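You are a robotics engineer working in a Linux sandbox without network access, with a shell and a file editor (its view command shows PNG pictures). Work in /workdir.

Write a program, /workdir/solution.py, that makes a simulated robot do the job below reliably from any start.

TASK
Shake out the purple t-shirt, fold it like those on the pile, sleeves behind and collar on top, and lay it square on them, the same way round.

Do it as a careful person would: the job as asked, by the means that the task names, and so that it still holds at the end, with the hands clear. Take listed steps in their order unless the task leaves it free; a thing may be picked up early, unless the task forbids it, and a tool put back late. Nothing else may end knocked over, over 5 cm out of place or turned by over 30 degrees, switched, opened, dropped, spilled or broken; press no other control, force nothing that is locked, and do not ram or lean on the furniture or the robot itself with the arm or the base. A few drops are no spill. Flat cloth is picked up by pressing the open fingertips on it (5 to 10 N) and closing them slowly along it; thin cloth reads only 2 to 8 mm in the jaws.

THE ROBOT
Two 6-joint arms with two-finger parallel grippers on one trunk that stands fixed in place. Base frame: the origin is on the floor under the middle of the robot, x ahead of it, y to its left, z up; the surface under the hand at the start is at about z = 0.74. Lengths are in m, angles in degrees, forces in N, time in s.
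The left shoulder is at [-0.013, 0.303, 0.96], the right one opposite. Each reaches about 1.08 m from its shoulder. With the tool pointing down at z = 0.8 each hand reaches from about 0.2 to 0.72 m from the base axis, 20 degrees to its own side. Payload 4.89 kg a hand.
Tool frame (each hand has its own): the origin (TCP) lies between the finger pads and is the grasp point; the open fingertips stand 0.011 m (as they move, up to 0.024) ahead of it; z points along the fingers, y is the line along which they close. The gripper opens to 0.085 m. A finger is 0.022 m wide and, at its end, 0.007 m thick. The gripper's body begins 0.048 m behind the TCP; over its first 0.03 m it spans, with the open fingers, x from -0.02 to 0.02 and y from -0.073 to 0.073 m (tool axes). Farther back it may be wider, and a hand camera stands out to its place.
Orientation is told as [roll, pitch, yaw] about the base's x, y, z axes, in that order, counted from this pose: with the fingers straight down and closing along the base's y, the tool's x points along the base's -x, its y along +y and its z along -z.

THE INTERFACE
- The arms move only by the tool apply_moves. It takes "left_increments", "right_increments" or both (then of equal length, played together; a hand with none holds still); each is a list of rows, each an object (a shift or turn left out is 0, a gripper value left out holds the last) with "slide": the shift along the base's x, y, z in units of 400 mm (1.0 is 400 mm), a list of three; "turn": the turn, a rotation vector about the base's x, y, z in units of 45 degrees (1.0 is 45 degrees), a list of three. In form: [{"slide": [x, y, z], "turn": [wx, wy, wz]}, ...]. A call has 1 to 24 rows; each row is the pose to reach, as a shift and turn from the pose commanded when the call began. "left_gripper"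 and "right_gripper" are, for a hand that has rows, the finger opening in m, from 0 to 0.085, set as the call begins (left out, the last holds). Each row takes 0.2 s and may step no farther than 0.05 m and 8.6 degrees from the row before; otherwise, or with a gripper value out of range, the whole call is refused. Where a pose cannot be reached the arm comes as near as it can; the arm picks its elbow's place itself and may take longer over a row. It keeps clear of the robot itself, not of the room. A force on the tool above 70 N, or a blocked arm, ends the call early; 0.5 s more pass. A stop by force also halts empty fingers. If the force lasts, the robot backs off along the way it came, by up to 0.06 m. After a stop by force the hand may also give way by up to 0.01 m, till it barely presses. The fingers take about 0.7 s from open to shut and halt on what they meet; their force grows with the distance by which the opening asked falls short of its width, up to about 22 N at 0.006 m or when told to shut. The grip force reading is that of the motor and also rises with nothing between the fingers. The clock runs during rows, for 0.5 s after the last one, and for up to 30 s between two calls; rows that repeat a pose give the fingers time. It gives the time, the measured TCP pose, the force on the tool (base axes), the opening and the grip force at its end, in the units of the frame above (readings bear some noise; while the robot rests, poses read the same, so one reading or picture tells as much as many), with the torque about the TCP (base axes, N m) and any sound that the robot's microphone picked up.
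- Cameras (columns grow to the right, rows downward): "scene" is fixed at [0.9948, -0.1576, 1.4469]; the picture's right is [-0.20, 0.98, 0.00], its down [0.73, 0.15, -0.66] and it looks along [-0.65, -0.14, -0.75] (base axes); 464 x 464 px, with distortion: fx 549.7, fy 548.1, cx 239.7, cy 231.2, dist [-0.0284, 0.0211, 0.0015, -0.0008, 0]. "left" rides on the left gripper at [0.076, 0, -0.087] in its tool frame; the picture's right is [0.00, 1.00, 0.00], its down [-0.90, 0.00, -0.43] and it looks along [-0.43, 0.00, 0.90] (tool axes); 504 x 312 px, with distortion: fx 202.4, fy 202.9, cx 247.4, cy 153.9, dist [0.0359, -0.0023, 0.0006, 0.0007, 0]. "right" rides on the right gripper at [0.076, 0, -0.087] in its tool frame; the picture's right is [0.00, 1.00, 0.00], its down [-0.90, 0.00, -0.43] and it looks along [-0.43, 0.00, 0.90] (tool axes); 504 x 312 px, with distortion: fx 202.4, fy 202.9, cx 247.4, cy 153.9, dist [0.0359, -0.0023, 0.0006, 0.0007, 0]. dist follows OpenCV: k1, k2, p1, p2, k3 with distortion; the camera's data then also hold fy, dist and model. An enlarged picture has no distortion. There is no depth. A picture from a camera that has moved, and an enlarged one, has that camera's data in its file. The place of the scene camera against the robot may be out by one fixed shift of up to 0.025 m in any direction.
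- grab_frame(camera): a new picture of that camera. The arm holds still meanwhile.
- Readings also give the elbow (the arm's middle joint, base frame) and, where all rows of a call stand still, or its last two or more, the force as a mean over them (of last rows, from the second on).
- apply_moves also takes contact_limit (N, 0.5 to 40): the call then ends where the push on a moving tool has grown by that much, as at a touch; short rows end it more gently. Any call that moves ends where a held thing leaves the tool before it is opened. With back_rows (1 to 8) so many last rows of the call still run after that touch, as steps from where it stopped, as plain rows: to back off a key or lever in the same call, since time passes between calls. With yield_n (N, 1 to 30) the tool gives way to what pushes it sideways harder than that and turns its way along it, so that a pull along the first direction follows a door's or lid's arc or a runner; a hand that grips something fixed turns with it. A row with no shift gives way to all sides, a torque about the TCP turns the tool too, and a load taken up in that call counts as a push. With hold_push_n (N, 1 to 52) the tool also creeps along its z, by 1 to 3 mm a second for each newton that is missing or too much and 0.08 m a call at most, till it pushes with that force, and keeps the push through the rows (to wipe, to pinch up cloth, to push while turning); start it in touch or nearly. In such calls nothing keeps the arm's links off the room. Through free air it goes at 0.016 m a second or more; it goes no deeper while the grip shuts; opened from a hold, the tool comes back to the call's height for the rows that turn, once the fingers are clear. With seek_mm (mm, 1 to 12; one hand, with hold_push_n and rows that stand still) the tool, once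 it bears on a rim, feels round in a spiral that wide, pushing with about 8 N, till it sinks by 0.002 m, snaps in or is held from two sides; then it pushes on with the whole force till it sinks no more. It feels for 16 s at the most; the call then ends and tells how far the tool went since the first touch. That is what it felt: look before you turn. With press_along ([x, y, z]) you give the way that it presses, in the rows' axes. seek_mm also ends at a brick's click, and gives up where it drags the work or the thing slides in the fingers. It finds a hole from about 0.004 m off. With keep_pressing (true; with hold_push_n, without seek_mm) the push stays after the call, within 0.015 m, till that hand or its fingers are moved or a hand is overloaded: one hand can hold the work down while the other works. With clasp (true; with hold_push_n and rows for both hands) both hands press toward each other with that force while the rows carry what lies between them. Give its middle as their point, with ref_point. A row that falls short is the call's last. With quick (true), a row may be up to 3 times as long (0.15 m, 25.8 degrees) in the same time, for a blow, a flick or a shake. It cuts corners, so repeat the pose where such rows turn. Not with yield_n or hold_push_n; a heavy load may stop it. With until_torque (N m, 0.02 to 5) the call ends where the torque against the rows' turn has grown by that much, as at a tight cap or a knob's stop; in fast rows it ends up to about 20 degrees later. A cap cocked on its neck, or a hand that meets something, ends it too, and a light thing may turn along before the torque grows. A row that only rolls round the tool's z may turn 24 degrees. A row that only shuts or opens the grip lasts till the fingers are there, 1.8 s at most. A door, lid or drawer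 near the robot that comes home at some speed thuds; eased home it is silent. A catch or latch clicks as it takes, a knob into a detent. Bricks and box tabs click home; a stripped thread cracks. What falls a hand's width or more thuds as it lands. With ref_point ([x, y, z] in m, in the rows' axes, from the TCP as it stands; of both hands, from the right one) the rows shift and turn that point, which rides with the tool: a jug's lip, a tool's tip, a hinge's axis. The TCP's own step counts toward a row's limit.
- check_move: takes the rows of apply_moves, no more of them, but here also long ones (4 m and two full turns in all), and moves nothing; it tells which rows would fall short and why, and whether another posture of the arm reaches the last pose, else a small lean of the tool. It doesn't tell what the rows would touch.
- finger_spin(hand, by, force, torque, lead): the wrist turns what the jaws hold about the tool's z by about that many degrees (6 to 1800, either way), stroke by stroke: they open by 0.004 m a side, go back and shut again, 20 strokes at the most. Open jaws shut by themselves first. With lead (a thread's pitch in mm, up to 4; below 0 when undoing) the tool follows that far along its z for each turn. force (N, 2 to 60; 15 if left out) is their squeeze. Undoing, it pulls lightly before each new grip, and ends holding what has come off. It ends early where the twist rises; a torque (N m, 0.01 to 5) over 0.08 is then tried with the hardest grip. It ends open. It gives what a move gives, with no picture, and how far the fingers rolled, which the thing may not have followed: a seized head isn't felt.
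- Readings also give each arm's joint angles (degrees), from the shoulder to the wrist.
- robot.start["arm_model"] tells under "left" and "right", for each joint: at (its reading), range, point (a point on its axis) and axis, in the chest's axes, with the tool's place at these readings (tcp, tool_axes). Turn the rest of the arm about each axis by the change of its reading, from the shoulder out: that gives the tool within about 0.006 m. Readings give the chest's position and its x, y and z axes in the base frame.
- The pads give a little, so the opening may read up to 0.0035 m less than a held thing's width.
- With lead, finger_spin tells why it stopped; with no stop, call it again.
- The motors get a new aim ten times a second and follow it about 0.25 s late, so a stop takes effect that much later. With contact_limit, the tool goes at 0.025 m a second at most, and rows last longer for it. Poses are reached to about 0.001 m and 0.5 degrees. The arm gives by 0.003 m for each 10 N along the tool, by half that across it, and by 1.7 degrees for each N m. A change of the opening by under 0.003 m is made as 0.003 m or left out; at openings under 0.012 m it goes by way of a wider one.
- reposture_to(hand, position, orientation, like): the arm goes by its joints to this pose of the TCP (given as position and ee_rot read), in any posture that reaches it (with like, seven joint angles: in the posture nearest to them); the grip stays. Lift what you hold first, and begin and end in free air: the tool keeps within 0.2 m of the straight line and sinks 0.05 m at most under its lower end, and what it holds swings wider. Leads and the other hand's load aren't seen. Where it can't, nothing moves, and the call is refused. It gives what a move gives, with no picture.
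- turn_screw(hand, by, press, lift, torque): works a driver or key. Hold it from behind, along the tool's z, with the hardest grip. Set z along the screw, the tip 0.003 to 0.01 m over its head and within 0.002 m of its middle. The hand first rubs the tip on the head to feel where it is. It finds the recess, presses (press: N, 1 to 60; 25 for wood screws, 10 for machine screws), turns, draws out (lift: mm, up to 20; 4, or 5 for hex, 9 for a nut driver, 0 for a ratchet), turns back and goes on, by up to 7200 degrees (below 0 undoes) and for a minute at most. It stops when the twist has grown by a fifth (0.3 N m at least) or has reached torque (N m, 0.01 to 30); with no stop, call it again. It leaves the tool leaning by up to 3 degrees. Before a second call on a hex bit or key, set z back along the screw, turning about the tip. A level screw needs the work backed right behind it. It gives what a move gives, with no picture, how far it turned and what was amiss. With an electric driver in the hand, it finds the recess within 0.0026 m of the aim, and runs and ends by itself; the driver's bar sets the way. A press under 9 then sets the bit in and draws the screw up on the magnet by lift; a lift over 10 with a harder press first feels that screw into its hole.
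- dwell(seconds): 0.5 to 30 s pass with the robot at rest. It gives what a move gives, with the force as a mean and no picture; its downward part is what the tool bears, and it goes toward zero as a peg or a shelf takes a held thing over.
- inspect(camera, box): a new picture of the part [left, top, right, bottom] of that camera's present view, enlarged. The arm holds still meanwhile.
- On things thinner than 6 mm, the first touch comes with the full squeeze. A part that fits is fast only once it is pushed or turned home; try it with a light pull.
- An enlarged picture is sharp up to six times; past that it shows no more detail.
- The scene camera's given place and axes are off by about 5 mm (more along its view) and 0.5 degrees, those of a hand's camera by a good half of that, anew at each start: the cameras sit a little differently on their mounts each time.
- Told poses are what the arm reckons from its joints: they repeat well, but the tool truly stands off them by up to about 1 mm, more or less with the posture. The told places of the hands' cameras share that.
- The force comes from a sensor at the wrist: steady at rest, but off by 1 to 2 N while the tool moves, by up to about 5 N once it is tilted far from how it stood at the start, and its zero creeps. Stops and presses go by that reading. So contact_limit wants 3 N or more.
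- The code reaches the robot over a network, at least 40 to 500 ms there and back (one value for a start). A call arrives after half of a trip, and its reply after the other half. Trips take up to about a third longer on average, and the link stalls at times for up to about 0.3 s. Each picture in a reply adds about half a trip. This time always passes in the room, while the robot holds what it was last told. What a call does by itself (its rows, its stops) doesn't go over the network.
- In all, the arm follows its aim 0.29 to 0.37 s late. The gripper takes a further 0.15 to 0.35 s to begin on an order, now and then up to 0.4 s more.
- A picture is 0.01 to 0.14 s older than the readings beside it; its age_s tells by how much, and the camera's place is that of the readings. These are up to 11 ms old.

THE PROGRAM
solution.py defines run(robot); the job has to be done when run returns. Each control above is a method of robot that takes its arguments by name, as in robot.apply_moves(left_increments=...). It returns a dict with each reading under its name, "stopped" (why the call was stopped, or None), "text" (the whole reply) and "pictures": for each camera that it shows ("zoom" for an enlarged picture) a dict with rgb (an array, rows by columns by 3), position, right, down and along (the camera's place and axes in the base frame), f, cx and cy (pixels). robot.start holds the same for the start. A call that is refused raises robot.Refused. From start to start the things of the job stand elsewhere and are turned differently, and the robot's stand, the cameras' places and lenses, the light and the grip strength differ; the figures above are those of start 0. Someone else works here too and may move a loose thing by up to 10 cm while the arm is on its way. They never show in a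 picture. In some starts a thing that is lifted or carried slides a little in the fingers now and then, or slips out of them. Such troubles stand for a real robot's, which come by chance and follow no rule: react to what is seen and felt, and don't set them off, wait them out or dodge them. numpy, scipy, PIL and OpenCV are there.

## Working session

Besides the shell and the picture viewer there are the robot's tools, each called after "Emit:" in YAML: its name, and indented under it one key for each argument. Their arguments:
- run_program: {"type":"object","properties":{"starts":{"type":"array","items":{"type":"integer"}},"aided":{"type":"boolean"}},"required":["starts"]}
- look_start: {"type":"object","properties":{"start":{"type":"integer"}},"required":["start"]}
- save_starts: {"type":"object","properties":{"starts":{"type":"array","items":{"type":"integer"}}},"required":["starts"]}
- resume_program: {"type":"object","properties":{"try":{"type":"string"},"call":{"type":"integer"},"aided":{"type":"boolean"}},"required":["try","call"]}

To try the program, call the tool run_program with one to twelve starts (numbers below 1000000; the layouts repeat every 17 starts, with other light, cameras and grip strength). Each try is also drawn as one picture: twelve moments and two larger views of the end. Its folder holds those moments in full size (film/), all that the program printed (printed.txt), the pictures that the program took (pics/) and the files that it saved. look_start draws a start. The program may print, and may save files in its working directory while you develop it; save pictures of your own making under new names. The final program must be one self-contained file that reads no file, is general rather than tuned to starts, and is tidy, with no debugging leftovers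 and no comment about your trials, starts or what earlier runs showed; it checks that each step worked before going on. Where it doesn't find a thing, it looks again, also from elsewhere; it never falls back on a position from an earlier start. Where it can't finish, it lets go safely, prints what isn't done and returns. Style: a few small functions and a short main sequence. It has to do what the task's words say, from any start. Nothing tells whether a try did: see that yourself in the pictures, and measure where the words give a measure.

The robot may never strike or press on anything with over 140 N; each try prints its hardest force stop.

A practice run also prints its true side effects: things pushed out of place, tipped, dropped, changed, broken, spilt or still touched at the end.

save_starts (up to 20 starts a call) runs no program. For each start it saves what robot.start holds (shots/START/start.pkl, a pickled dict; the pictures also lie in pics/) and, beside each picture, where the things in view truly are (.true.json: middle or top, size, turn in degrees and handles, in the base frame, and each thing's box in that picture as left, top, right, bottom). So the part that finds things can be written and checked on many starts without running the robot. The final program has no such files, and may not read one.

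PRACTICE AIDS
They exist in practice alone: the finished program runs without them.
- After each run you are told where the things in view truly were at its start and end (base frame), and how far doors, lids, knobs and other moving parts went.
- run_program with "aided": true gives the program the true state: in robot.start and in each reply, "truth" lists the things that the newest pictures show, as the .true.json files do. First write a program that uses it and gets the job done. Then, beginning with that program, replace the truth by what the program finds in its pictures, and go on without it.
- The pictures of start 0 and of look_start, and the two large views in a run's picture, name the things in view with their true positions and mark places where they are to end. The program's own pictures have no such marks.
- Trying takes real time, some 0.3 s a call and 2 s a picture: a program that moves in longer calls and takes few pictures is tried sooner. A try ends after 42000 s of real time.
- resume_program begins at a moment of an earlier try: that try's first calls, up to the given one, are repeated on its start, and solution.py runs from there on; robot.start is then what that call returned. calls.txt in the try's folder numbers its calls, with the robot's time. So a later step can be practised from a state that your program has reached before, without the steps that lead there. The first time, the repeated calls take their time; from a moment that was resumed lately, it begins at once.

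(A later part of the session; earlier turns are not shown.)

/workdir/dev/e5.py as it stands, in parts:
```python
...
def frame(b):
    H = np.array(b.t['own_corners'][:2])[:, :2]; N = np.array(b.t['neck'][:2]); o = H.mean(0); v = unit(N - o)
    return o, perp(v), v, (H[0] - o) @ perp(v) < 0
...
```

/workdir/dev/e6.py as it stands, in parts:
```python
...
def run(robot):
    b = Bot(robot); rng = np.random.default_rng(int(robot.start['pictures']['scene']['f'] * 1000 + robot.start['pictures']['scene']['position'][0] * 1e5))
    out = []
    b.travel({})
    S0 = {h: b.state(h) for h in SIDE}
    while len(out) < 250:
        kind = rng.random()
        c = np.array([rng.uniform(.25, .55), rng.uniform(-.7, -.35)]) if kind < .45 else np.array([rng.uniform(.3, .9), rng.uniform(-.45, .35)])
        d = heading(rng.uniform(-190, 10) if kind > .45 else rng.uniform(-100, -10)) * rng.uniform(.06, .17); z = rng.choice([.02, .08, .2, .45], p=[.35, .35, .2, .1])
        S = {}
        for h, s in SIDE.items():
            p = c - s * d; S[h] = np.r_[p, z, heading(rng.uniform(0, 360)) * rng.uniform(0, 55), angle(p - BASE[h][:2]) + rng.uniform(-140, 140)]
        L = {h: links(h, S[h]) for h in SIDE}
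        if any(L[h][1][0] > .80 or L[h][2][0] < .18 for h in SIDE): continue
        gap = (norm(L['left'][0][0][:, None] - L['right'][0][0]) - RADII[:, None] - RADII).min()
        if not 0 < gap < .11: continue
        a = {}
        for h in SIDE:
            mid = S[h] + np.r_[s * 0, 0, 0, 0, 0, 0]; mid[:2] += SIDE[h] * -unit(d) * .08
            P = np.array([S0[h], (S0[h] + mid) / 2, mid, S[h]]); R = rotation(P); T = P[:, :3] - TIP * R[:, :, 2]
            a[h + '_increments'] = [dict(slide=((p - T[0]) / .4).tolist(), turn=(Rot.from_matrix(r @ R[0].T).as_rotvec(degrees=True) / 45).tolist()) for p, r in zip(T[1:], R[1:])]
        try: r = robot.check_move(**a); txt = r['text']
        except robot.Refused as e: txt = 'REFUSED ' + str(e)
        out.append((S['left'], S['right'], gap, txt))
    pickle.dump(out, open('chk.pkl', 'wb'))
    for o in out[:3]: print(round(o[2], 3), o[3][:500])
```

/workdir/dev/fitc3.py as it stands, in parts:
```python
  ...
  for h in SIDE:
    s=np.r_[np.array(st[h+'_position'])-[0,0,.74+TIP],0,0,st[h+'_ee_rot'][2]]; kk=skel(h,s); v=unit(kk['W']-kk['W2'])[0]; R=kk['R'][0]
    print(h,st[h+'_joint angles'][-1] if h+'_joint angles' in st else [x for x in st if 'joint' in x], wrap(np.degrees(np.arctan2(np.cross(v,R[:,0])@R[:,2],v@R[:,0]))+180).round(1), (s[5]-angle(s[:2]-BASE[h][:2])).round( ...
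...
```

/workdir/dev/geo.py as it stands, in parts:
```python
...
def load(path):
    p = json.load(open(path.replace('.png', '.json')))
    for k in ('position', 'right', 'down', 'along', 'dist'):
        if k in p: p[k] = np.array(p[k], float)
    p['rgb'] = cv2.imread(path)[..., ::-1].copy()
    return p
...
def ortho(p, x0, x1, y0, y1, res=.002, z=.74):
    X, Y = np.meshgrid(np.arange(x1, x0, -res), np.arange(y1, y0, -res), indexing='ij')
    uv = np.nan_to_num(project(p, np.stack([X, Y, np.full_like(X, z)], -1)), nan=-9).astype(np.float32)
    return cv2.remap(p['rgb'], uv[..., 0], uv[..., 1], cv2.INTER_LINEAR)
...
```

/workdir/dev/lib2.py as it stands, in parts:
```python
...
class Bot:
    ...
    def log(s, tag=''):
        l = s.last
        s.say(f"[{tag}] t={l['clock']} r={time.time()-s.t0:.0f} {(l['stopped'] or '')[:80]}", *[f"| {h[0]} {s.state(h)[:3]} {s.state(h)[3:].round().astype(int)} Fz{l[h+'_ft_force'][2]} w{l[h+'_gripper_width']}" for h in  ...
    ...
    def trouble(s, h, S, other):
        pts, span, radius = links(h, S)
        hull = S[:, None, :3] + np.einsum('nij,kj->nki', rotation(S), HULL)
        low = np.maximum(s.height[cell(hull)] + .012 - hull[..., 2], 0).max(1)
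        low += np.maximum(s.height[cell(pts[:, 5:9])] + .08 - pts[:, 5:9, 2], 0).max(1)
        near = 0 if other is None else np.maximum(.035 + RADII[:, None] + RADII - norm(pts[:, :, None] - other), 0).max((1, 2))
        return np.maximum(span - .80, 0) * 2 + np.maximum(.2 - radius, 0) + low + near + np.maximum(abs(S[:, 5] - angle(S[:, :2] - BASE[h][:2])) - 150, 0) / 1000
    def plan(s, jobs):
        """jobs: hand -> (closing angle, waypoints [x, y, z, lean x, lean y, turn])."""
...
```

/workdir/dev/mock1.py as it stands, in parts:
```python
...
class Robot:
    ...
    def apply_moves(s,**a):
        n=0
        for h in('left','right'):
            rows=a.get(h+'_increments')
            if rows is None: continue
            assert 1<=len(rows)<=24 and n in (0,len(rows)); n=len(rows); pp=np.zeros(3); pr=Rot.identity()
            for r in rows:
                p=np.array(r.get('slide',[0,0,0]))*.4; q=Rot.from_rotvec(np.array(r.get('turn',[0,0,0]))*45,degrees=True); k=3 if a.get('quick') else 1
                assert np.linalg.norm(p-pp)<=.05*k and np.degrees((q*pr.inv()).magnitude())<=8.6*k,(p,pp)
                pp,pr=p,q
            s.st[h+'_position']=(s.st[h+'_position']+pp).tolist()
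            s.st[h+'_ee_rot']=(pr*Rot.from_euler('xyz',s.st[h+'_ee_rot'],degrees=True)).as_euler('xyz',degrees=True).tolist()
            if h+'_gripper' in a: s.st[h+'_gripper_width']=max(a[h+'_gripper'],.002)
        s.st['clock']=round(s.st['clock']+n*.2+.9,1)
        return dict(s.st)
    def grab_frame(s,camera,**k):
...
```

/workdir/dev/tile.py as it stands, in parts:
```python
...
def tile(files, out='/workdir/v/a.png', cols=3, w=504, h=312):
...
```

```bash
cd /workdir/dev; grep -h "package\|strip" ../runs/009*/log.txt | paste -sd' ' ; cat > c1_arms.py <<'E'
"""Shakes out the purple t-shirt, folds it like those on the pile and lays it on them.

Points are (x, y) in the base frame and heights count from the table top. A hand's pose is
[x, y, height, lean x, lean y, yaw] of its fingertips; the lean is the way its top is tipped.
"""
import itertools
from types import SimpleNamespace

import cv2
import numpy as np
from scipy import ndimage, optimize
from scipy.spatial.transform import Rotation

TABLE = 0.74
TIP = 0.023
TRAVEL_HEIGHT = 0.16
SIDE = {"left": 1, "right": -1}
BASE = {hand: np.array([0.06, 0.42 * side, 0.96 - TABLE]) for hand, side in SIDE.items()}
PARK = {hand: np.array([0.44, 0.44 * side, 0.30, 0, 0, 0]) for hand, side in SIDE.items()}
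DOWN = np.diag([-1.0, 1.0, -1.0])
CELL = 0.002
GRID = np.stack(np.meshgrid(np.arange(0, 1.4, CELL), np.arange(-1.1, 1.0, CELL), indexing="ij"), -1)


class Unfinished(Exception):
    """The job cannot go on."""


# ---------------------------------------------------------------- plane geometry

def norm(v):
    return np.linalg.norm(v, axis=-1)


def unit(v):
    return v / (norm(v)[..., None] + 1e-12)


def angle(v):
    return np.degrees(np.arctan2(v[..., 1], v[..., 0]))


def heading(degrees):
    return np.stack([np.cos(np.radians(degrees)), np.sin(np.radians(degrees))], -1)


def left_of(v):
    return np.stack([-v[..., 1], v[..., 0]], -1)


def wrap(degrees, period=360):
    return (degrees + period / 2) % period - period / 2


def above(value, limit):
    return np.maximum(value - limit, 0)


def at(image, points):
    """Values of an image over GRID at these points."""
    index = np.rint((points[..., :2] - GRID[0, 0]) / CELL).astype(int)
    return image[index[..., 0].clip(0, image.shape[0] - 1), index[..., 1].clip(0, image.shape[1] - 1)]


def mirrored(points):
    return np.vstack([points, np.multiply(points, [-1, 1])])


class Frame:
    """Axes on the table: y runs along a direction, x to the left of it."""

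    def __init__(self, origin, degrees):
        self.origin, self.angle = np.asarray(origin, float), float(degrees)
        self.y = heading(self.angle)
        self.x = left_of(self.y)

    def world(self, points):
        return self.origin + np.asarray(points) @ [self.x, self.y]

    def local(self, points):
        return (points - self.origin) @ np.transpose([self.x, self.y])


# ---------------------------------------------------------------- a model of the arms

BALLS = np.array([35, 50, 50, 55, 40, 60, 60, 50, 50, 60, 60, 60, 60, 60, 90, 90, 68, 68, 68, 85, 85]) / 1000
OWN_ARM_GAP = np.array([0.15, 0.17, 0.18, 0.19, 0.15, 0.19, 0.15])
HULL = np.vstack([mirrored(np.c_[mirrored([[0.035, 0.012], [0.06, 0.02], [0.04, 0.04]])[:, ::-1]]),
                  [[0.10, 0.025], [0.10, -0.025]] * 2])
HULL = np.c_[HULL, [-0.035, -0.07, -0.12] * 4 + [-0.095, -0.095, -0.13, -0.13]]
LEANS = np.array([p for p in itertools.product(np.arange(-66, 67, 6.0), repeat=2) if np.hypot(*p) <= 70])


def tool_axes(poses):
    poses = np.atleast_2d(poses)
    lean = Rotation.from_rotvec(np.c_[-poses[:, 4], poses[:, 3], np.zeros(len(poses))], degrees=True)
    return (lean * Rotation.from_euler("z", poses[:, 5:], degrees=True)).as_matrix() @ DOWN


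def arm_at(hand, poses):
    """Centres of the BALLS that cover the arm, how far it is stretched, and its last joint's angle."""
    poses, side, base = np.atleast_2d(poses), SIDE[hand], BASE[hand]
    axes, tip = tool_axes(poses), poses[:, :3]
    x, z = axes[:, :, 0], axes[:, :, 2]
    wrist3 = tip - (TIP + 0.242) * z
    swing = angle(wrist3 - base) + side * np.degrees(np.arcsin(np.minimum(0.134 / norm((wrist3 - base)[:, :2]), 1)))
    across = np.c_[-left_of(heading(swing)), np.zeros(len(poses))]
    link = unit(np.cross(across, z))
    wrist2 = wrist3 - 0.1 * link
    wrist1 = wrist2 - 0.134 * side * across
    span, ahead = norm(wrist1 - base), unit(wrist1 - base)
    foot = np.clip((0.425 ** 2 - 0.392 ** 2 + span ** 2) / (2 * span), 0, 0.425)[:, None]
    elbow = base + foot * ahead + np.sqrt(0.425 ** 2 - foot ** 2) * np.cross(across, ahead)
    balls = [tip - k * z for k in (0.04, 0.09, 0.145, 0.205)] + [tip - 0.11 * z + 0.076 * x, wrist3, wrist2]
    balls += [wrist3 - 0.035 * z, wrist2 - 0.035 * link, (wrist1 + wrist2) / 2]
    balls += [wrist1 + k * (elbow - wrist1) for k in np.linspace(0, 1, 5)]
    balls += [elbow + k * (base - elbow) + 0.138 * side * across for k in np.linspace(0, 1, 5)] + [base + 0 * tip]
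    roll = np.degrees(np.arctan2((np.cross(x, link) * z).sum(1), -(x * link).sum(1)))
    rough = swing - poses[:, 5]
    return np.stack(balls, 1), span, rough + wrap(roll - rough)


def distances(a, b):
    return np.sqrt(above((a ** 2).sum(-1)[..., None] + (b ** 2).sum(-1)[..., None, :] - 2 * a @ b.swapaxes(-1, -2), 0))


def trouble(hand, poses, relief, other=None):
    """By how much each pose is out of reach or too near the room, the robot or the other arm's balls."""
    balls, span, roll = arm_at(hand, poses)
    hull = poses[:, None, :3] + np.einsum("nij,kj->nki", tool_axes(poses), HULL)
    total = 2 * above(span, 0.80) + above(abs(roll), 166) / 500
    total += above(at(relief, hull) + 0.012, hull[..., 2]).max(1)
    total += above(at(relief, balls[:, 5:11]) + 0.08, balls[:, 5:11, 2]).max(1)
    total += above(OWN_ARM_GAP, distances(balls[:, :7], balls[:, 16:]).min(2)).max(1)
    total += above(0.15, norm(balls[:, :11, :2])).max(1)
    if other is not None:
        total += above(0.02 + BALLS[:, None] + BALLS, distances(balls, other)).max((1, 2))
    return total


def lean_path(hand, closing, way, relief, other=None):
    """Poses along a way of [x, y, height, wished lean, turn]: the smoothest leans that keep out of trouble."""
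    best = None
    swing = angle(way[0, :2] - BASE[hand][:2])
    for yaw in swing + wrap(closing + np.array([-90, 90]) - swing):
        leans = LEANS @ [heading(yaw), heading(yaw + 90)]
        poses = np.repeat(way[:, None], len(leans), 1)
        poses[..., 3:5], poses[..., 5] = leans, poses[..., 5] + yaw
        bad = np.array([trouble(hand, p, relief, None if other is None else other[i]) for i, p in enumerate(poses)])
        cost = 6000 * bad + norm(leans - way[:, None, 3:5]) ** 2 / 60
        total, links = np.where(LEANS[:, 1] == 0, cost[0], np.inf), []
        for row in cost[1:]:
            step = total[:, None] + distances(leans, leans) ** 2 / 60
            links.append(step.argmin(0))
            total = step.min(0) + row
        chosen = [total.argmin()]
        for link in links[::-1]:
            chosen.insert(0, link[chosen[0]])
        index = np.arange(len(way)), chosen
        if best is None or total.min() + 0.02 * abs(yaw - swing) < best.cost:
            best = SimpleNamespace(cost=total.min() + 0.02 * abs(yaw - swing), poses=poses[index], trouble=bad[index].max())
    return best


def plan_paths(closings, ways, relief):
    """Paths for one hand or both, each planned in turn round the other."""
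    paths = {}
    for hand in list(ways) * (2 * len(ways) - 1):
        others = [arm_at(h, path.poses)[0] for h, path in paths.items() if h != hand]
        paths[hand] = lean_path(hand, closings[hand], np.array(ways[hand], float), relief, *others)
    return paths


def waypoint(point, height, lean=(0, 0), turn=0):
    return [*point, height, *lean, turn]


def plan_pinch(hand, spot, inward, bite, relief):
    """The line along which to close the fingers at a spot: inward over the cloth's edge if the arm allows it."""
    turns = np.array([0, 20, -20, 40, -40, 65, -65, 90])
    leans = np.arange(-66, 67, 6.0)
    costs = []
    for closing in angle(inward) + turns:
        yaw = wrap(closing - 90 - angle(spot - BASE[hand][:2]), 180) + angle(spot - BASE[hand][:2])
        poses = np.array([waypoint(spot, 0, lean * heading(y), y) for y in (yaw, yaw - 180, yaw + 180) for lean in leans])
        costs.append((6000 * trouble(hand, poses, relief) + norm(poses[:, 3:5]) ** 2 / 200).min())
    closing = angle(inward) + turns[np.argmin(costs + abs(turns) / 4)]
    shift = heading(closing) * (heading(closing) @ inward) * bite / 2
    return SimpleNamespace(closing=closing, spot=spot, shift=shift, held=spot + shift, cost=min(costs + abs(turns) / 4))


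def plan_carry(spots, routes, relief, bite=0.04):
    """The best way to pinch at spots [(point, inward)] and follow one of routes(hands, held points), or None."""
    best = None
    for hands in itertools.permutations(SIDE, len(spots)):
        pinches = {hand: plan_pinch(hand, *spot, bite, relief) for hand, spot in zip(hands, spots)}
        if max(pinch.cost for pinch in pinches.values()) > 120:
            continue
        for extra, ways, *note in routes(hands, np.array([pinch.held for pinch in pinches.values()])):
            if best and extra > best.cost:
                break
            ways = {hand: [waypoint(pinches[hand].spot, 0)] + list(way) for hand, way in zip(hands, ways)}
            paths = plan_paths({hand: pinch.closing for hand, pinch in pinches.items()}, ways, relief)
            cost = extra + sum(paths[hand].cost + pinches[hand].cost for hand in hands)
            if max(path.trouble for path in paths.values()) < 0.015 and (best is None or cost < best.cost):
                best = SimpleNamespace(cost=cost, pinches=pinches, bite=bite, note=note,
                                       paths={hand: path.poses for hand, path in paths.items()})
    return best


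# ---------------------------------------------------------------- moving the arms

class Arms:
    def __init__(self, robot):
        self.robot, self.reading = robot, robot.start
        self.yaw = {hand: robot.start[hand + "_ee_rot"][2] for hand in SIDE}

    def pose(self, hand):
        axes = Rotation.from_euler("xyz", self.reading[hand + "_ee_rot"], degrees=True).as_matrix() @ DOWN
        tip = self.reading[hand + "_position"] + TIP * axes[:, 2] - [0, 0, TABLE]
        lean = -unit(axes[:2, 2]) * np.degrees(np.arccos(np.clip(-axes[2, 2], -1, 1)))
        yaw = angle((tool_axes(np.r_[tip, lean, 0])[0] @ DOWN).T @ axes[:, 1]) - 90
        return np.r_[tip, lean, self.yaw[hand] + wrap(yaw - self.yaw[hand])]

    def holding(self, hands):
        return all(0.0008 < self.reading[hand + "_gripper_width"] < 0.028 for hand in hands)

    def play(self, rows, opening=None, **options):
        """Runs rows of poses; tells whether they ran to their end."""
        rows = {hand: np.vstack([self.pose(hand), poses]) for hand, poses in rows.items()}
        for first in range(0, len(next(iter(rows.values()))) - 1, 24):
            call = dict(options)
            for hand, poses in rows.items():
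                poses = poses[first:first + 25]
                axes = tool_axes(poses)
                tcp = poses[:, :3] - TIP * axes[:, :, 2]
                turns = Rotation.from_matrix(axes @ axes[0].T).as_rotvec(degrees=True) / 45
                call[hand + "_increments"] = [{"slide": slide.tolist(), "turn": turn.tolist()}
                                              for slide, turn in zip((tcp[1:] - tcp[0]) / 0.4, turns[1:])]
                if opening is not None:
                    call[hand + "_gripper"] = opening
            self.reading = self.robot.apply_moves(**call)
            for hand, poses in rows.items():
                self.yaw[hand] = poses[first:first + 25, 5].mean()
            if self.reading["stopped"]:
                return False
        self.yaw.update({hand: poses[-1, 5] for hand, poses in rows.items()})
        return True

    def go(self, paths, step=0.045, wait=0, settle=1, **options):
        """Moves the hands together through their paths' poses."""
        now = np.array([self.pose(hand) for hand in paths])
        rows, turn = [now] * wait, 20 if options.get("quick") else 7
        for goal in np.array(list(paths.values()), float).swapaxes(0, 1):
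            count = np.ceil(max(norm((goal - now)[:, :3]).max() / step, norm((goal - now)[:, 3:]).max() / turn, 1))
            rows += list(np.linspace(now, goal, int(count) + 1)[1:])
            now = goal
        return self.play(dict(zip(paths, np.swapaxes(rows + [now] * settle, 0, 1))), **options)

    def miss(self, goals):
        return max(norm(self.pose(hand)[:3] - goal[:3]) for hand, goal in goals.items())

    def travel(self, goals, opening=None):
        """Takes empty hands to their goals, clear of the table; a hand without a goal parks."""
        def raised(pose):
            return np.r_[pose[:2], max(pose[2], TRAVEL_HEIGHT), pose[3:]]

        idle = {hand: PARK[hand] for hand in SIDE if hand not in goals}
        for attempt in range(3):
            parking = {hand: goal for hand, goal in (PARK if attempt == 2 else idle).items() if self.miss({hand: goal}) > 0.03}
            for group in filter(None, (parking, goals)):
                paths = {hand: [raised(self.pose(hand)), raised(goal), goal] for hand, goal in group.items()}
                self.go(paths, step=0.11, settle=2, quick=True, opening=opening)
            if not goals or self.miss(goals) < 0.008:
                return True
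        return False

    def press(self, poses, opening, thickness, force):
        """Sets the open fingertips down on cloth that lies up to this high."""
        def over(pose, height):
            return pose + [0, 0, height + 0.011 * np.sin(np.radians(norm(pose[3:5]))), 0, 0, 0]

        if not self.travel({hand: over(pose, thickness + 0.07) for hand, pose in poses.items()}, opening):
            return False
        if not self.go({hand: [over(pose, thickness + 0.006)] for hand, pose in poses.items()}, step=0.035, settle=0):
            return False
        rows = {hand: [self.pose(hand)] * (3 + int(min(thickness, 0.02) / 0.006)) for hand in poses}
        return self.play(rows, hold_push_n=force, press_along=[0, 0, -1])

    def pinch(self, plan, thickness, force):
        if not self.press({hand: path[0] for hand, path in plan.paths.items()}, plan.bite, thickness, force):
            return False
        rows = {hand: self.pose(hand) + np.outer([0.5, 1, 1], np.r_[pinch.shift, 0, 0, 0, 0])
                for hand, pinch in plan.pinches.items()}
        self.play(rows, opening=0, hold_push_n=force, press_along=[0, 0, -1])
        return self.holding(plan.paths)

    def release(self, hands, opening=0.03):
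        paths = {}
        for hand in hands:
            back = self.pose(hand)
            back[:3] -= 0.04 * tool_axes(back)[0, :, 2]
            paths[hand] = [back, np.r_[back[:2], max(back[2] + 0.04, 0.12), back[3:]]]
        self.go(paths, wait=2, settle=0, opening=opening)

    def carry(self, plan, thickness=0.0, force=7, step=0.04, shake_at=None):
        """Pinches, follows the plan and lets go; tells whether the cloth was held all the way."""
        if plan is None:
            return False
        held = self.pinch(plan, thickness, force)
        if held:
            rest = {hand: path[1:] for hand, path in plan.paths.items()}
            if shake_at:
                held = self.go({hand: path[1:shake_at + 1] for hand, path in plan.paths.items()}, step, settle=0)
                shake = {hand: path[shake_at + np.array([1, 1, 0, 0, 1, 1, 0, 0])] for hand, path in plan.paths.items()}
                held = held and self.go(shake, step=0.14, settle=0, quick=True)
                rest = {hand: path[shake_at + 2:] for hand, path in plan.paths.items()}
            held = held and self.go(rest, step)
            if not held:
                self.set_down(plan.paths)
        self.release(plan.paths)
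        return held

    def set_down(self, paths):
        """After a slip or a stop: high hands finish their way down, low ones stay where they are."""
        if max(self.pose(hand)[2] for hand in paths) > 0.17:
            self.go({hand: path[-2:] for hand, path in paths.items()})
E
cat > c2_see.py <<'E'


# ---------------------------------------------------------------- seeing

def overhead(picture, height):
    """A picture redrawn over GRID as if all in it lay at this height, with the table's colour made white."""
    ray = np.dstack([GRID, np.full(GRID.shape[:2], TABLE + height)]) - picture["position"]
    depth = np.maximum(ray @ picture["along"], 1e-3)
    x, y = np.clip(ray @ picture["right"] / depth, -2, 2), np.clip(ray @ picture["down"] / depth, -2, 2)
    k1, k2, p1, p2, k3 = picture.get("dist", np.zeros(5))
    r2 = x * x + y * y
    radial = 1 + r2 * (k1 + r2 * (k2 + r2 * k3))
    column = picture["f"] * (x * radial + 2 * p1 * x * y + p2 * (r2 + 2 * x * x)) + picture["cx"]
    row = picture.get("fy", picture["f"]) * (y * radial + p1 * (r2 + 2 * y * y) + 2 * p2 * x * y) + picture["cy"]
    rgb = np.asarray(picture["rgb"], np.float32)
    inside = (r2 < 4) & (column > 1) & (row > 1) & (column < rgb.shape[1] - 2) & (row < rgb.shape[0] - 2)
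    seen = inside & ((y < 0.13) | (abs(x) < 0.30) & (y < 0.62))
    light = rgb[rgb.sum(2) >= np.percentile(rgb.sum(2), 75)]
    rgb = cv2.remap(rgb / np.median(light, 0), column.astype(np.float32), row.astype(np.float32), cv2.INTER_LINEAR)
    red, green, blue = cv2.GaussianBlur(rgb * inside[..., None], (0, 0), 0.8).transpose(2, 0, 1)
    total = red + green + blue + 0.2
    return SimpleNamespace(
        seen=seen, light=np.log(total),
        purple=((blue - green) / total > 0.075) & (blue > red),
        pink=((red - green) / total > 0.075) & (blue > green) & (red > blue),
        orange=((red - blue) / total > 0.13) & (green > blue))


def largest(mask):
    labels, _ = ndimage.label(mask)
    return labels == 1 + np.argmax(np.bincount(labels.ravel(), minlength=2)[1:])


def grown(mask, reach):
    return cv2.distanceTransform(np.uint8(~mask), cv2.DIST_L2, 5) * CELL <= reach


def garment(view, colour):
    """The largest patch of a colour together with its orange print, or None."""
    core = largest(~grown(~grown(colour, 0.003), 0.005))
    core = grown(core, 0.003)
    if core.sum() * CELL ** 2 < 0.005:
        return None
    hull = cv2.fillConvexPoly(np.zeros(core.shape, np.uint8), cv2.convexHull(cv2.findNonZero(np.uint8(core))), 1) > 0
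    emblem = view.orange & hull
    mask = ndimage.binary_fill_holes(largest(core | grown(emblem, 0.004) & hull))
    edge = max(cv2.findContours(np.uint8(mask), cv2.RETR_EXTERNAL, cv2.CHAIN_APPROX_NONE)[0], key=len)
    corners = cv2.approxPolyDP(edge, 2.5, True)[:, 0]
    outside, inside = (cv2.distanceTransform(np.uint8(m), cv2.DIST_L2, 5) for m in (~mask, mask))
    return SimpleNamespace(
        mask=mask, points=GRID[mask], emblem=GRID[emblem & mask], area=mask.sum() * CELL ** 2,
        outline=GRID[edge[:, 0, 1], edge[:, 0, 0]], corners=GRID[corners[:, 1], corners[:, 0]],
        gap=CELL * np.where(mask, 0.5 - inside, outside - 0.5), whole=view.seen[grown(mask, 0.008)].all())


def photograph(arms, centre, facing=None, height=0.48):
    """A picture of the table round a point, from the hand that is nearest to it."""
    hand = min(SIDE, key=lambda h: norm(centre - BASE[h][:2]))
    out = unit(centre - BASE[hand][:2])
    ahead = out if facing is None else facing
    poses = np.array([waypoint(centre - 0.05 * ahead - back * out, height, 5 * ahead - 100 * back * out,
                               angle(out) + wrap(angle(ahead) - angle(out))) for back in np.arange(0, 0.4, 0.01)])
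    arms.travel({hand: poses[np.argmin(trouble(hand, poses, np.zeros((1, 1))))]}, opening=0.085)
    return arms.robot.grab_frame(camera=hand)["pictures"][hand]


def find(arms, colour, centre, level, height=0.48):
    """The garment of this colour, seen whole. Looks again from elsewhere where it is cut off or missing."""
    places = [centre + offset for offset in ([0, 0.3], [0, -0.3], [0.2, 0], [-0.2, 0])]
    cloth, facing = None, None
    for attempt in range(7):
        view = overhead(photograph(arms, centre, facing, height), level)
        cloth = garment(view, getattr(view, colour) & view.seen)
        if cloth and (cloth.whole or attempt >= 2):
            return cloth
        if cloth:
            centre, size, turn = cv2.minAreaRect(np.float32(cloth.outline))
            centre, height = np.array(centre), height + 0.04
            out = angle(centre - min(BASE.values(), key=lambda base: norm(centre - base[:2]))[:2])
            facing = heading(out + wrap(turn + 90 * (size[0] > size[1]) - out, 180))
        elif places:
            centre = places.pop(0)
    raise Unfinished(f"the {colour} shirt was not found")


def rectangle(cloth):
    """The frame at the middle of a folded shirt, y toward its collar (away from its print), and its size."""
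    def bounds(degrees):
        return np.percentile(Frame([0, 0], degrees).local(cloth.points[::3]), [1.5, 98.5], axis=0)

    turn = min(np.arange(0, 90, 1.0), key=lambda degrees: np.ptp(bounds(degrees), axis=0).prod())
    centre = Frame([0, 0], turn).world(bounds(turn).mean(0))
    if len(cloth.emblem) > 100:
        away = angle(centre - cloth.emblem.mean(0))
        turn = away + wrap(turn - away, 90)
    return Frame(centre, turn), np.ptp(bounds(turn), axis=0) / 0.97


# ---------------------------------------------------------------- the table and what stands on it

def table_edge(view, centre, clear):
    """The table's frame: origin on its front edge, y inward. The edge is the strongest step down in brightness."""
    inward = angle(centre) + np.arange(-70, 70, 1.0)
    depths, along = np.arange(0.04, 0.5, 0.004), np.arange(-0.28, 0.281, 0.01)
    ahead = heading(inward)[:, None, None]
    lines = centre - depths[:, None, None] * ahead + along[:, None] * left_of(ahead)
    near, far = lines - 0.006 * ahead, lines + 0.006 * ahead
    step = np.clip(at(view.light, far) - at(view.light, near), -0.4, 0.4) * at(clear, near) * at(clear, far)
    i, j = np.unravel_index(step.mean(2).argmax(), step.shape[:2])
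    return Frame(centre - depths[j] * heading(inward[i]), inward[i])


def wall_depth(view, frame):
    """How far in the table meets the wall: a dark seam along it."""
    depths, along = np.arange(0.45, 0.9, 0.004), np.arange(-0.15, 0.151, 0.01)
    lines = frame.world(np.stack(np.broadcast_arrays(along, depths[:, None]), -1))
    sides = [lines - 0.02 * frame.y, lines + 0.02 * frame.y]
    dip = np.minimum(*[at(view.light, side) for side in sides]) - at(view.light, lines)
    return depths[np.median(dip * at(view.seen, sides[1]), axis=1).argmax()]


def find_tub(picture, where):
    """The cells under the washing tub, found by its bright rim."""
    view = overhead(picture, 0.083)
    ridge = cv2.GaussianBlur(view.light, (0, 0), 1.5) - cv2.GaussianBlur(view.light, (0, 0), 4)
    ridge = np.float32(np.clip(ridge, -0.02, 0.02) * (where & ~grown(~view.seen, 0.015)))[::2, ::2]
    patch = np.stack(np.meshgrid(*[np.arange(-46, 47) * 2 * CELL] * 2, indexing="ij"), -1)

    def beyond_rim(frame, points):
        corner = abs(frame.local(points)) - [0.098, 0.093]
        return norm(above(corner, 0)) + np.minimum(corner.max(-1), 0) - 0.032

    best = (0.008, None)
    for degrees in range(0, 180, 3):
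        rim = np.float32(abs(beyond_rim(Frame([0, 0], degrees), patch)) < 0.003)
        score = cv2.filter2D(ridge, -1, rim / rim.sum(), borderType=cv2.BORDER_CONSTANT)
        if score.max() > best[0]:
            best = score.max(), Frame(GRID[::2, ::2][np.unravel_index(score.argmax(), score.shape)], degrees)
    return beyond_rim(best[1], GRID) < 0.008 if best[1] else np.zeros(GRID.shape[:2], bool)


class Table:
    """relief: the height of what stands at each cell; crowding: how far a cell lies outside the free top."""

    def __init__(self, arms):
        views = [overhead(picture, 0.03) for picture in arms.robot.start["pictures"].values()]
        near = (norm(GRID) > 0.35) & (norm(GRID) < 1.1)
        heap = max((largest(view.purple & near) for view in views), key=np.sum)
        shirt = find(arms, "purple", GRID[heap].mean(0) if heap.any() else np.array([0.65, 0]), 0.01)
        self.shirt_at = centre = shirt.points.mean(0)
        facing = None
        for _ in range(2):
            picture = photograph(arms, centre, facing)
            view = overhead(picture, 0)
            self.frame = table_edge(view, centre, view.seen & ~grown(view.purple | view.pink, 0.015))
            facing = self.frame.y
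        self.read(picture)
        self.find_pile(arms)

    def read(self, picture):
        view = overhead(picture, 0)
        across, depth = self.frame.local(GRID).transpose(2, 0, 1)
        wall = wall_depth(view, self.frame)
        self.top = (depth > 0) & (depth < wall)
        pile = garment(view, view.pink & self.top)
        self.pile_at = pile.points.mean(0) if pile else self.frame.origin
        cloths = grown(largest(view.purple), 0.01) | (grown(pile.mask, 0.03) if pile else False)
        self.fixed = np.where(depth > 0, 0.0, np.where(GRID[..., 0] < 0.2, 0.06, -0.3))
        self.fixed[self.top & (~view.seen & (depth > 0.3) | grown(view.pink & ~cloths & (depth > 0.03), 0.02))] = 0.06
        self.fixed[find_tub(picture, self.top & ~cloths)] = 0.09
        self.fixed[(depth > wall - 0.02) | (across > 0.55) & (depth > -0.1)] = 1.0
        self.top &= abs(across) < 0.45

    def find_pile(self, arms):
        self.set_pile(find(arms, "pink", self.pile_at, PILE_HEIGHT - 0.004, height=0.34))

    def set_pile(self, cloth):
        self.pile, self.pile_size = rectangle(cloth)
        self.pile_at = self.pile.origin
        under = (abs(self.pile.local(GRID)) < self.pile_size / 2 + 0.006).all(-1)
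        self.relief = np.where(under, PILE_HEIGHT, self.fixed)
        free = self.top & ~grown(self.relief > 0, 0.015) & ~grown(self.relief > 0.05, 0.035) & ~grown(self.relief > 0.5, 0.07)
        self.crowding = cv2.distanceTransform(np.uint8(~free), cv2.DIST_L2, 5) * CELL
        self.spots = GRID[::8, ::8][self.crowding[::8, ::8] < 0.02]


PILE_HEIGHT = 0.042
E
cat > t_survey.py <<'E'
import sys,glob,re,time; sys.path.insert(0,'/workdir/dev')
exec(open('/workdir/dev/c1_arms.py').read()+open('/workdir/dev/c2_see.py').read())
import geo; from lay import L; from tile import tile
ims=[]
for d in sorted(glob.glob('/workdir/runs/01[12]_start*'))[int(sys.argv[1]):int(sys.argv[2])]:
    k=int(d.split('start')[1]); T=L[k%17]; fs=sorted(f for f in glob.glob(d+'/pics/*.png') if '000_' not in f); P=[geo.load(f) for f in fs]; t0=time.time()
    views=[overhead(geo.load(f),.03) for f in glob.glob(d+'/pics/000*.png')]; near = (norm(GRID) > 0.35) & (norm(GRID) < 1.1)
    heap = max((largest(view.purple & near) for view in views), key=np.sum); c0=GRID[heap].mean(0)
    v=overhead(P[0],.01); sh=garment(v,v.purple&v.seen); c=sh.points.mean(0)
    t=Table.__new__(Table); es=[]
    for p in P[:2]:
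        v=overhead(p,0); t.frame=table_edge(v,c,v.seen & ~grown(v.purple | v.pink, 0.015)); es.append((t.frame.angle.__round__(1),round((T['purple t-shirt']['centre'][:2]-t.frame.origin)@t.frame.y,3)))
    t.read(P[1]); v2=overhead(P[-1],.038); pile=garment(v2,v2.pink&v2.seen); t.set_pile(pile); pk=T['folded pink t-shirt']
    print(k,'heap0',(c0-T['purple t-shirt']['centre'][:2]).round(3),es,'wall',round(wall_depth(v,t.frame),2),'pile rough',(t.pile_at-pk['centre'][:2]).round(3),'err',t.pile.local(np.array(pk['centre'][:2])).round(3),round(wrap(t.pile.angle-pk['yaw']-90),1),t.pile_size.round(3),pile.whole,sh.whole,round(time.time()-t0,1))
    o=geo.ortho(P[1],0,1.4,-1.1,1.0,.002,.74)[::-1,::-1][:700,:1050].copy()
    for m,col in ((t.relief==.09,(0,255,0)),(t.relief==.06,(255,255,0)),(t.relief>.5,(0,0,255)),(t.crowding==0,(255,0,0)),(t.relief==PILE_HEIGHT,(0,255,255))):
        cv2.drawContours(o,cv2.findContours(np.uint8(m),cv2.RETR_LIST,cv2.CHAIN_APPROX_NONE)[0],-1,col,2)
    j=int((c[1]+1.1)/.002); ims.append(o[100:650,max(j-300,0):j+330][::-1,::-1,::-1])
tile(ims,cols=4,w=470,h=410)
E
python3 t_survey.py 0 12
```

```text
   strip 0.204 0.419    package 0.22 0.204    strip 0.196 0.414    package 0.178 0.214    strip 0.193 0.402    package 0.214 0.199    strip 0.204 0.416    package 0.225 0.195    strip 0.265 0.416    package 0.296 0.218    strip 0.238 0.396    package 0.261 0.185    strip 0.233 0.412    package 0.251 0.2    strip 0.202 0.407    package 0.208 0.207    strip 0.192 0.386    package 0.21 0.182    strip 0.224 0.415    package 0.229 0.204
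0 heap0 [ 0.004 -0.013] [(-45.5, np.float64(0.222)), (-45.5, np.float64(0.218))] wall 0.7 pile rough [-0.001  0.013] err [-0.004  0.012] -1.0 [0.173 0.204] True True 1.8
10 heap0 [0.001 0.012] [(-0.5, np.float64(0.227)), (0.5, np.float64(0.227))] wall 0.71 pile rough [-0.008 -0.004] err [0.002 0.009] -1.0 [0.175 0.207] True True 1.2
11 heap0 [-0.007 -0.015] [(-45.3, np.float64(0.222)), (-45.3, np.float64(0.222))] wall 0.71 pile rough [-0.007  0.006] err [0.002 0.008] 1.0 [0.175 0.207] True True 1.2
12 heap0 [0.007 0.011] [(-45.1, np.float64(0.221)), (-45.1, np.float64(0.217))] wall 0.71 pile rough [-0.005  0.003] err [-0.     0.006] 2.0 [0.174 0.206] True True 1.2
13 heap0 [ 0.002 -0.007] [(-45.2, np.float64(0.218)), (-45.2, np.float64(0.226))] wall 0.71 pile rough [-0.011  0.001] err [0.004 0.01 ] 1.0 [0.173 0.206] True True 1.3
2 heap0 [ 0.026 -0.04 ] [(-45.6, np.float64(0.218)), (-45.6, np.float64(0.218))] wall 0.71 pile rough [-0.005  0.003] err [0.002 0.006] 1.0 [0.175 0.205] True True 1.3
3 heap0 [0.007 0.01 ] [(0.2, np.float64(0.222)), (0.2, np.float64(0.222))] wall 0.71 pile rough [-0.001  0.002] err [-0.001  0.002] 1.0 [0.176 0.208] True True 1.3
4 heap0 [-0.002 -0.006] [(-45.7, np.float64(0.22)), (-45.7, np.float64(0.224))] wall 0.71 pile rough [-0.011  0.004] err [0.003 0.011] 0.0 [0.174 0.207] True True 1.3
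5 heap0 [ 0.011 -0.007] [(-1.5, np.float64(0.222)), (0.5, np.float64(0.222))] wall 0.7 pile rough [-0.007 -0.001] err [-0.001  0.007] 1.0 [0.171 0.205] True True 1.3
7 heap0 [0.007 0.005] [(-0.7, np.float64(0.222)), (0.3, np.float64(0.222))] wall 0.71 pile rough [-0.006 -0.004] err [0.002 0.007] 0.0 [0.172 0.204] True True 1.2
8 heap0 [0.001 0.002] [(-44.9, np.float64(0.215)), (-44.9, np.float64(0.215))] wall 0.7 pile rough [-0.01   0.001] err [0.003 0.01 ] 1.0 [0.172 0.204] True True 1.3
9 heap0 [-0.011 -0.007] [(-45.9, np.float64(0.225)), (-45.9, np.float64(0.229))] wall 0.71 pile rough [-0.013  0.008] err [-0.     0.015] 0.0 [0.178 0.208] True True 1.2
```

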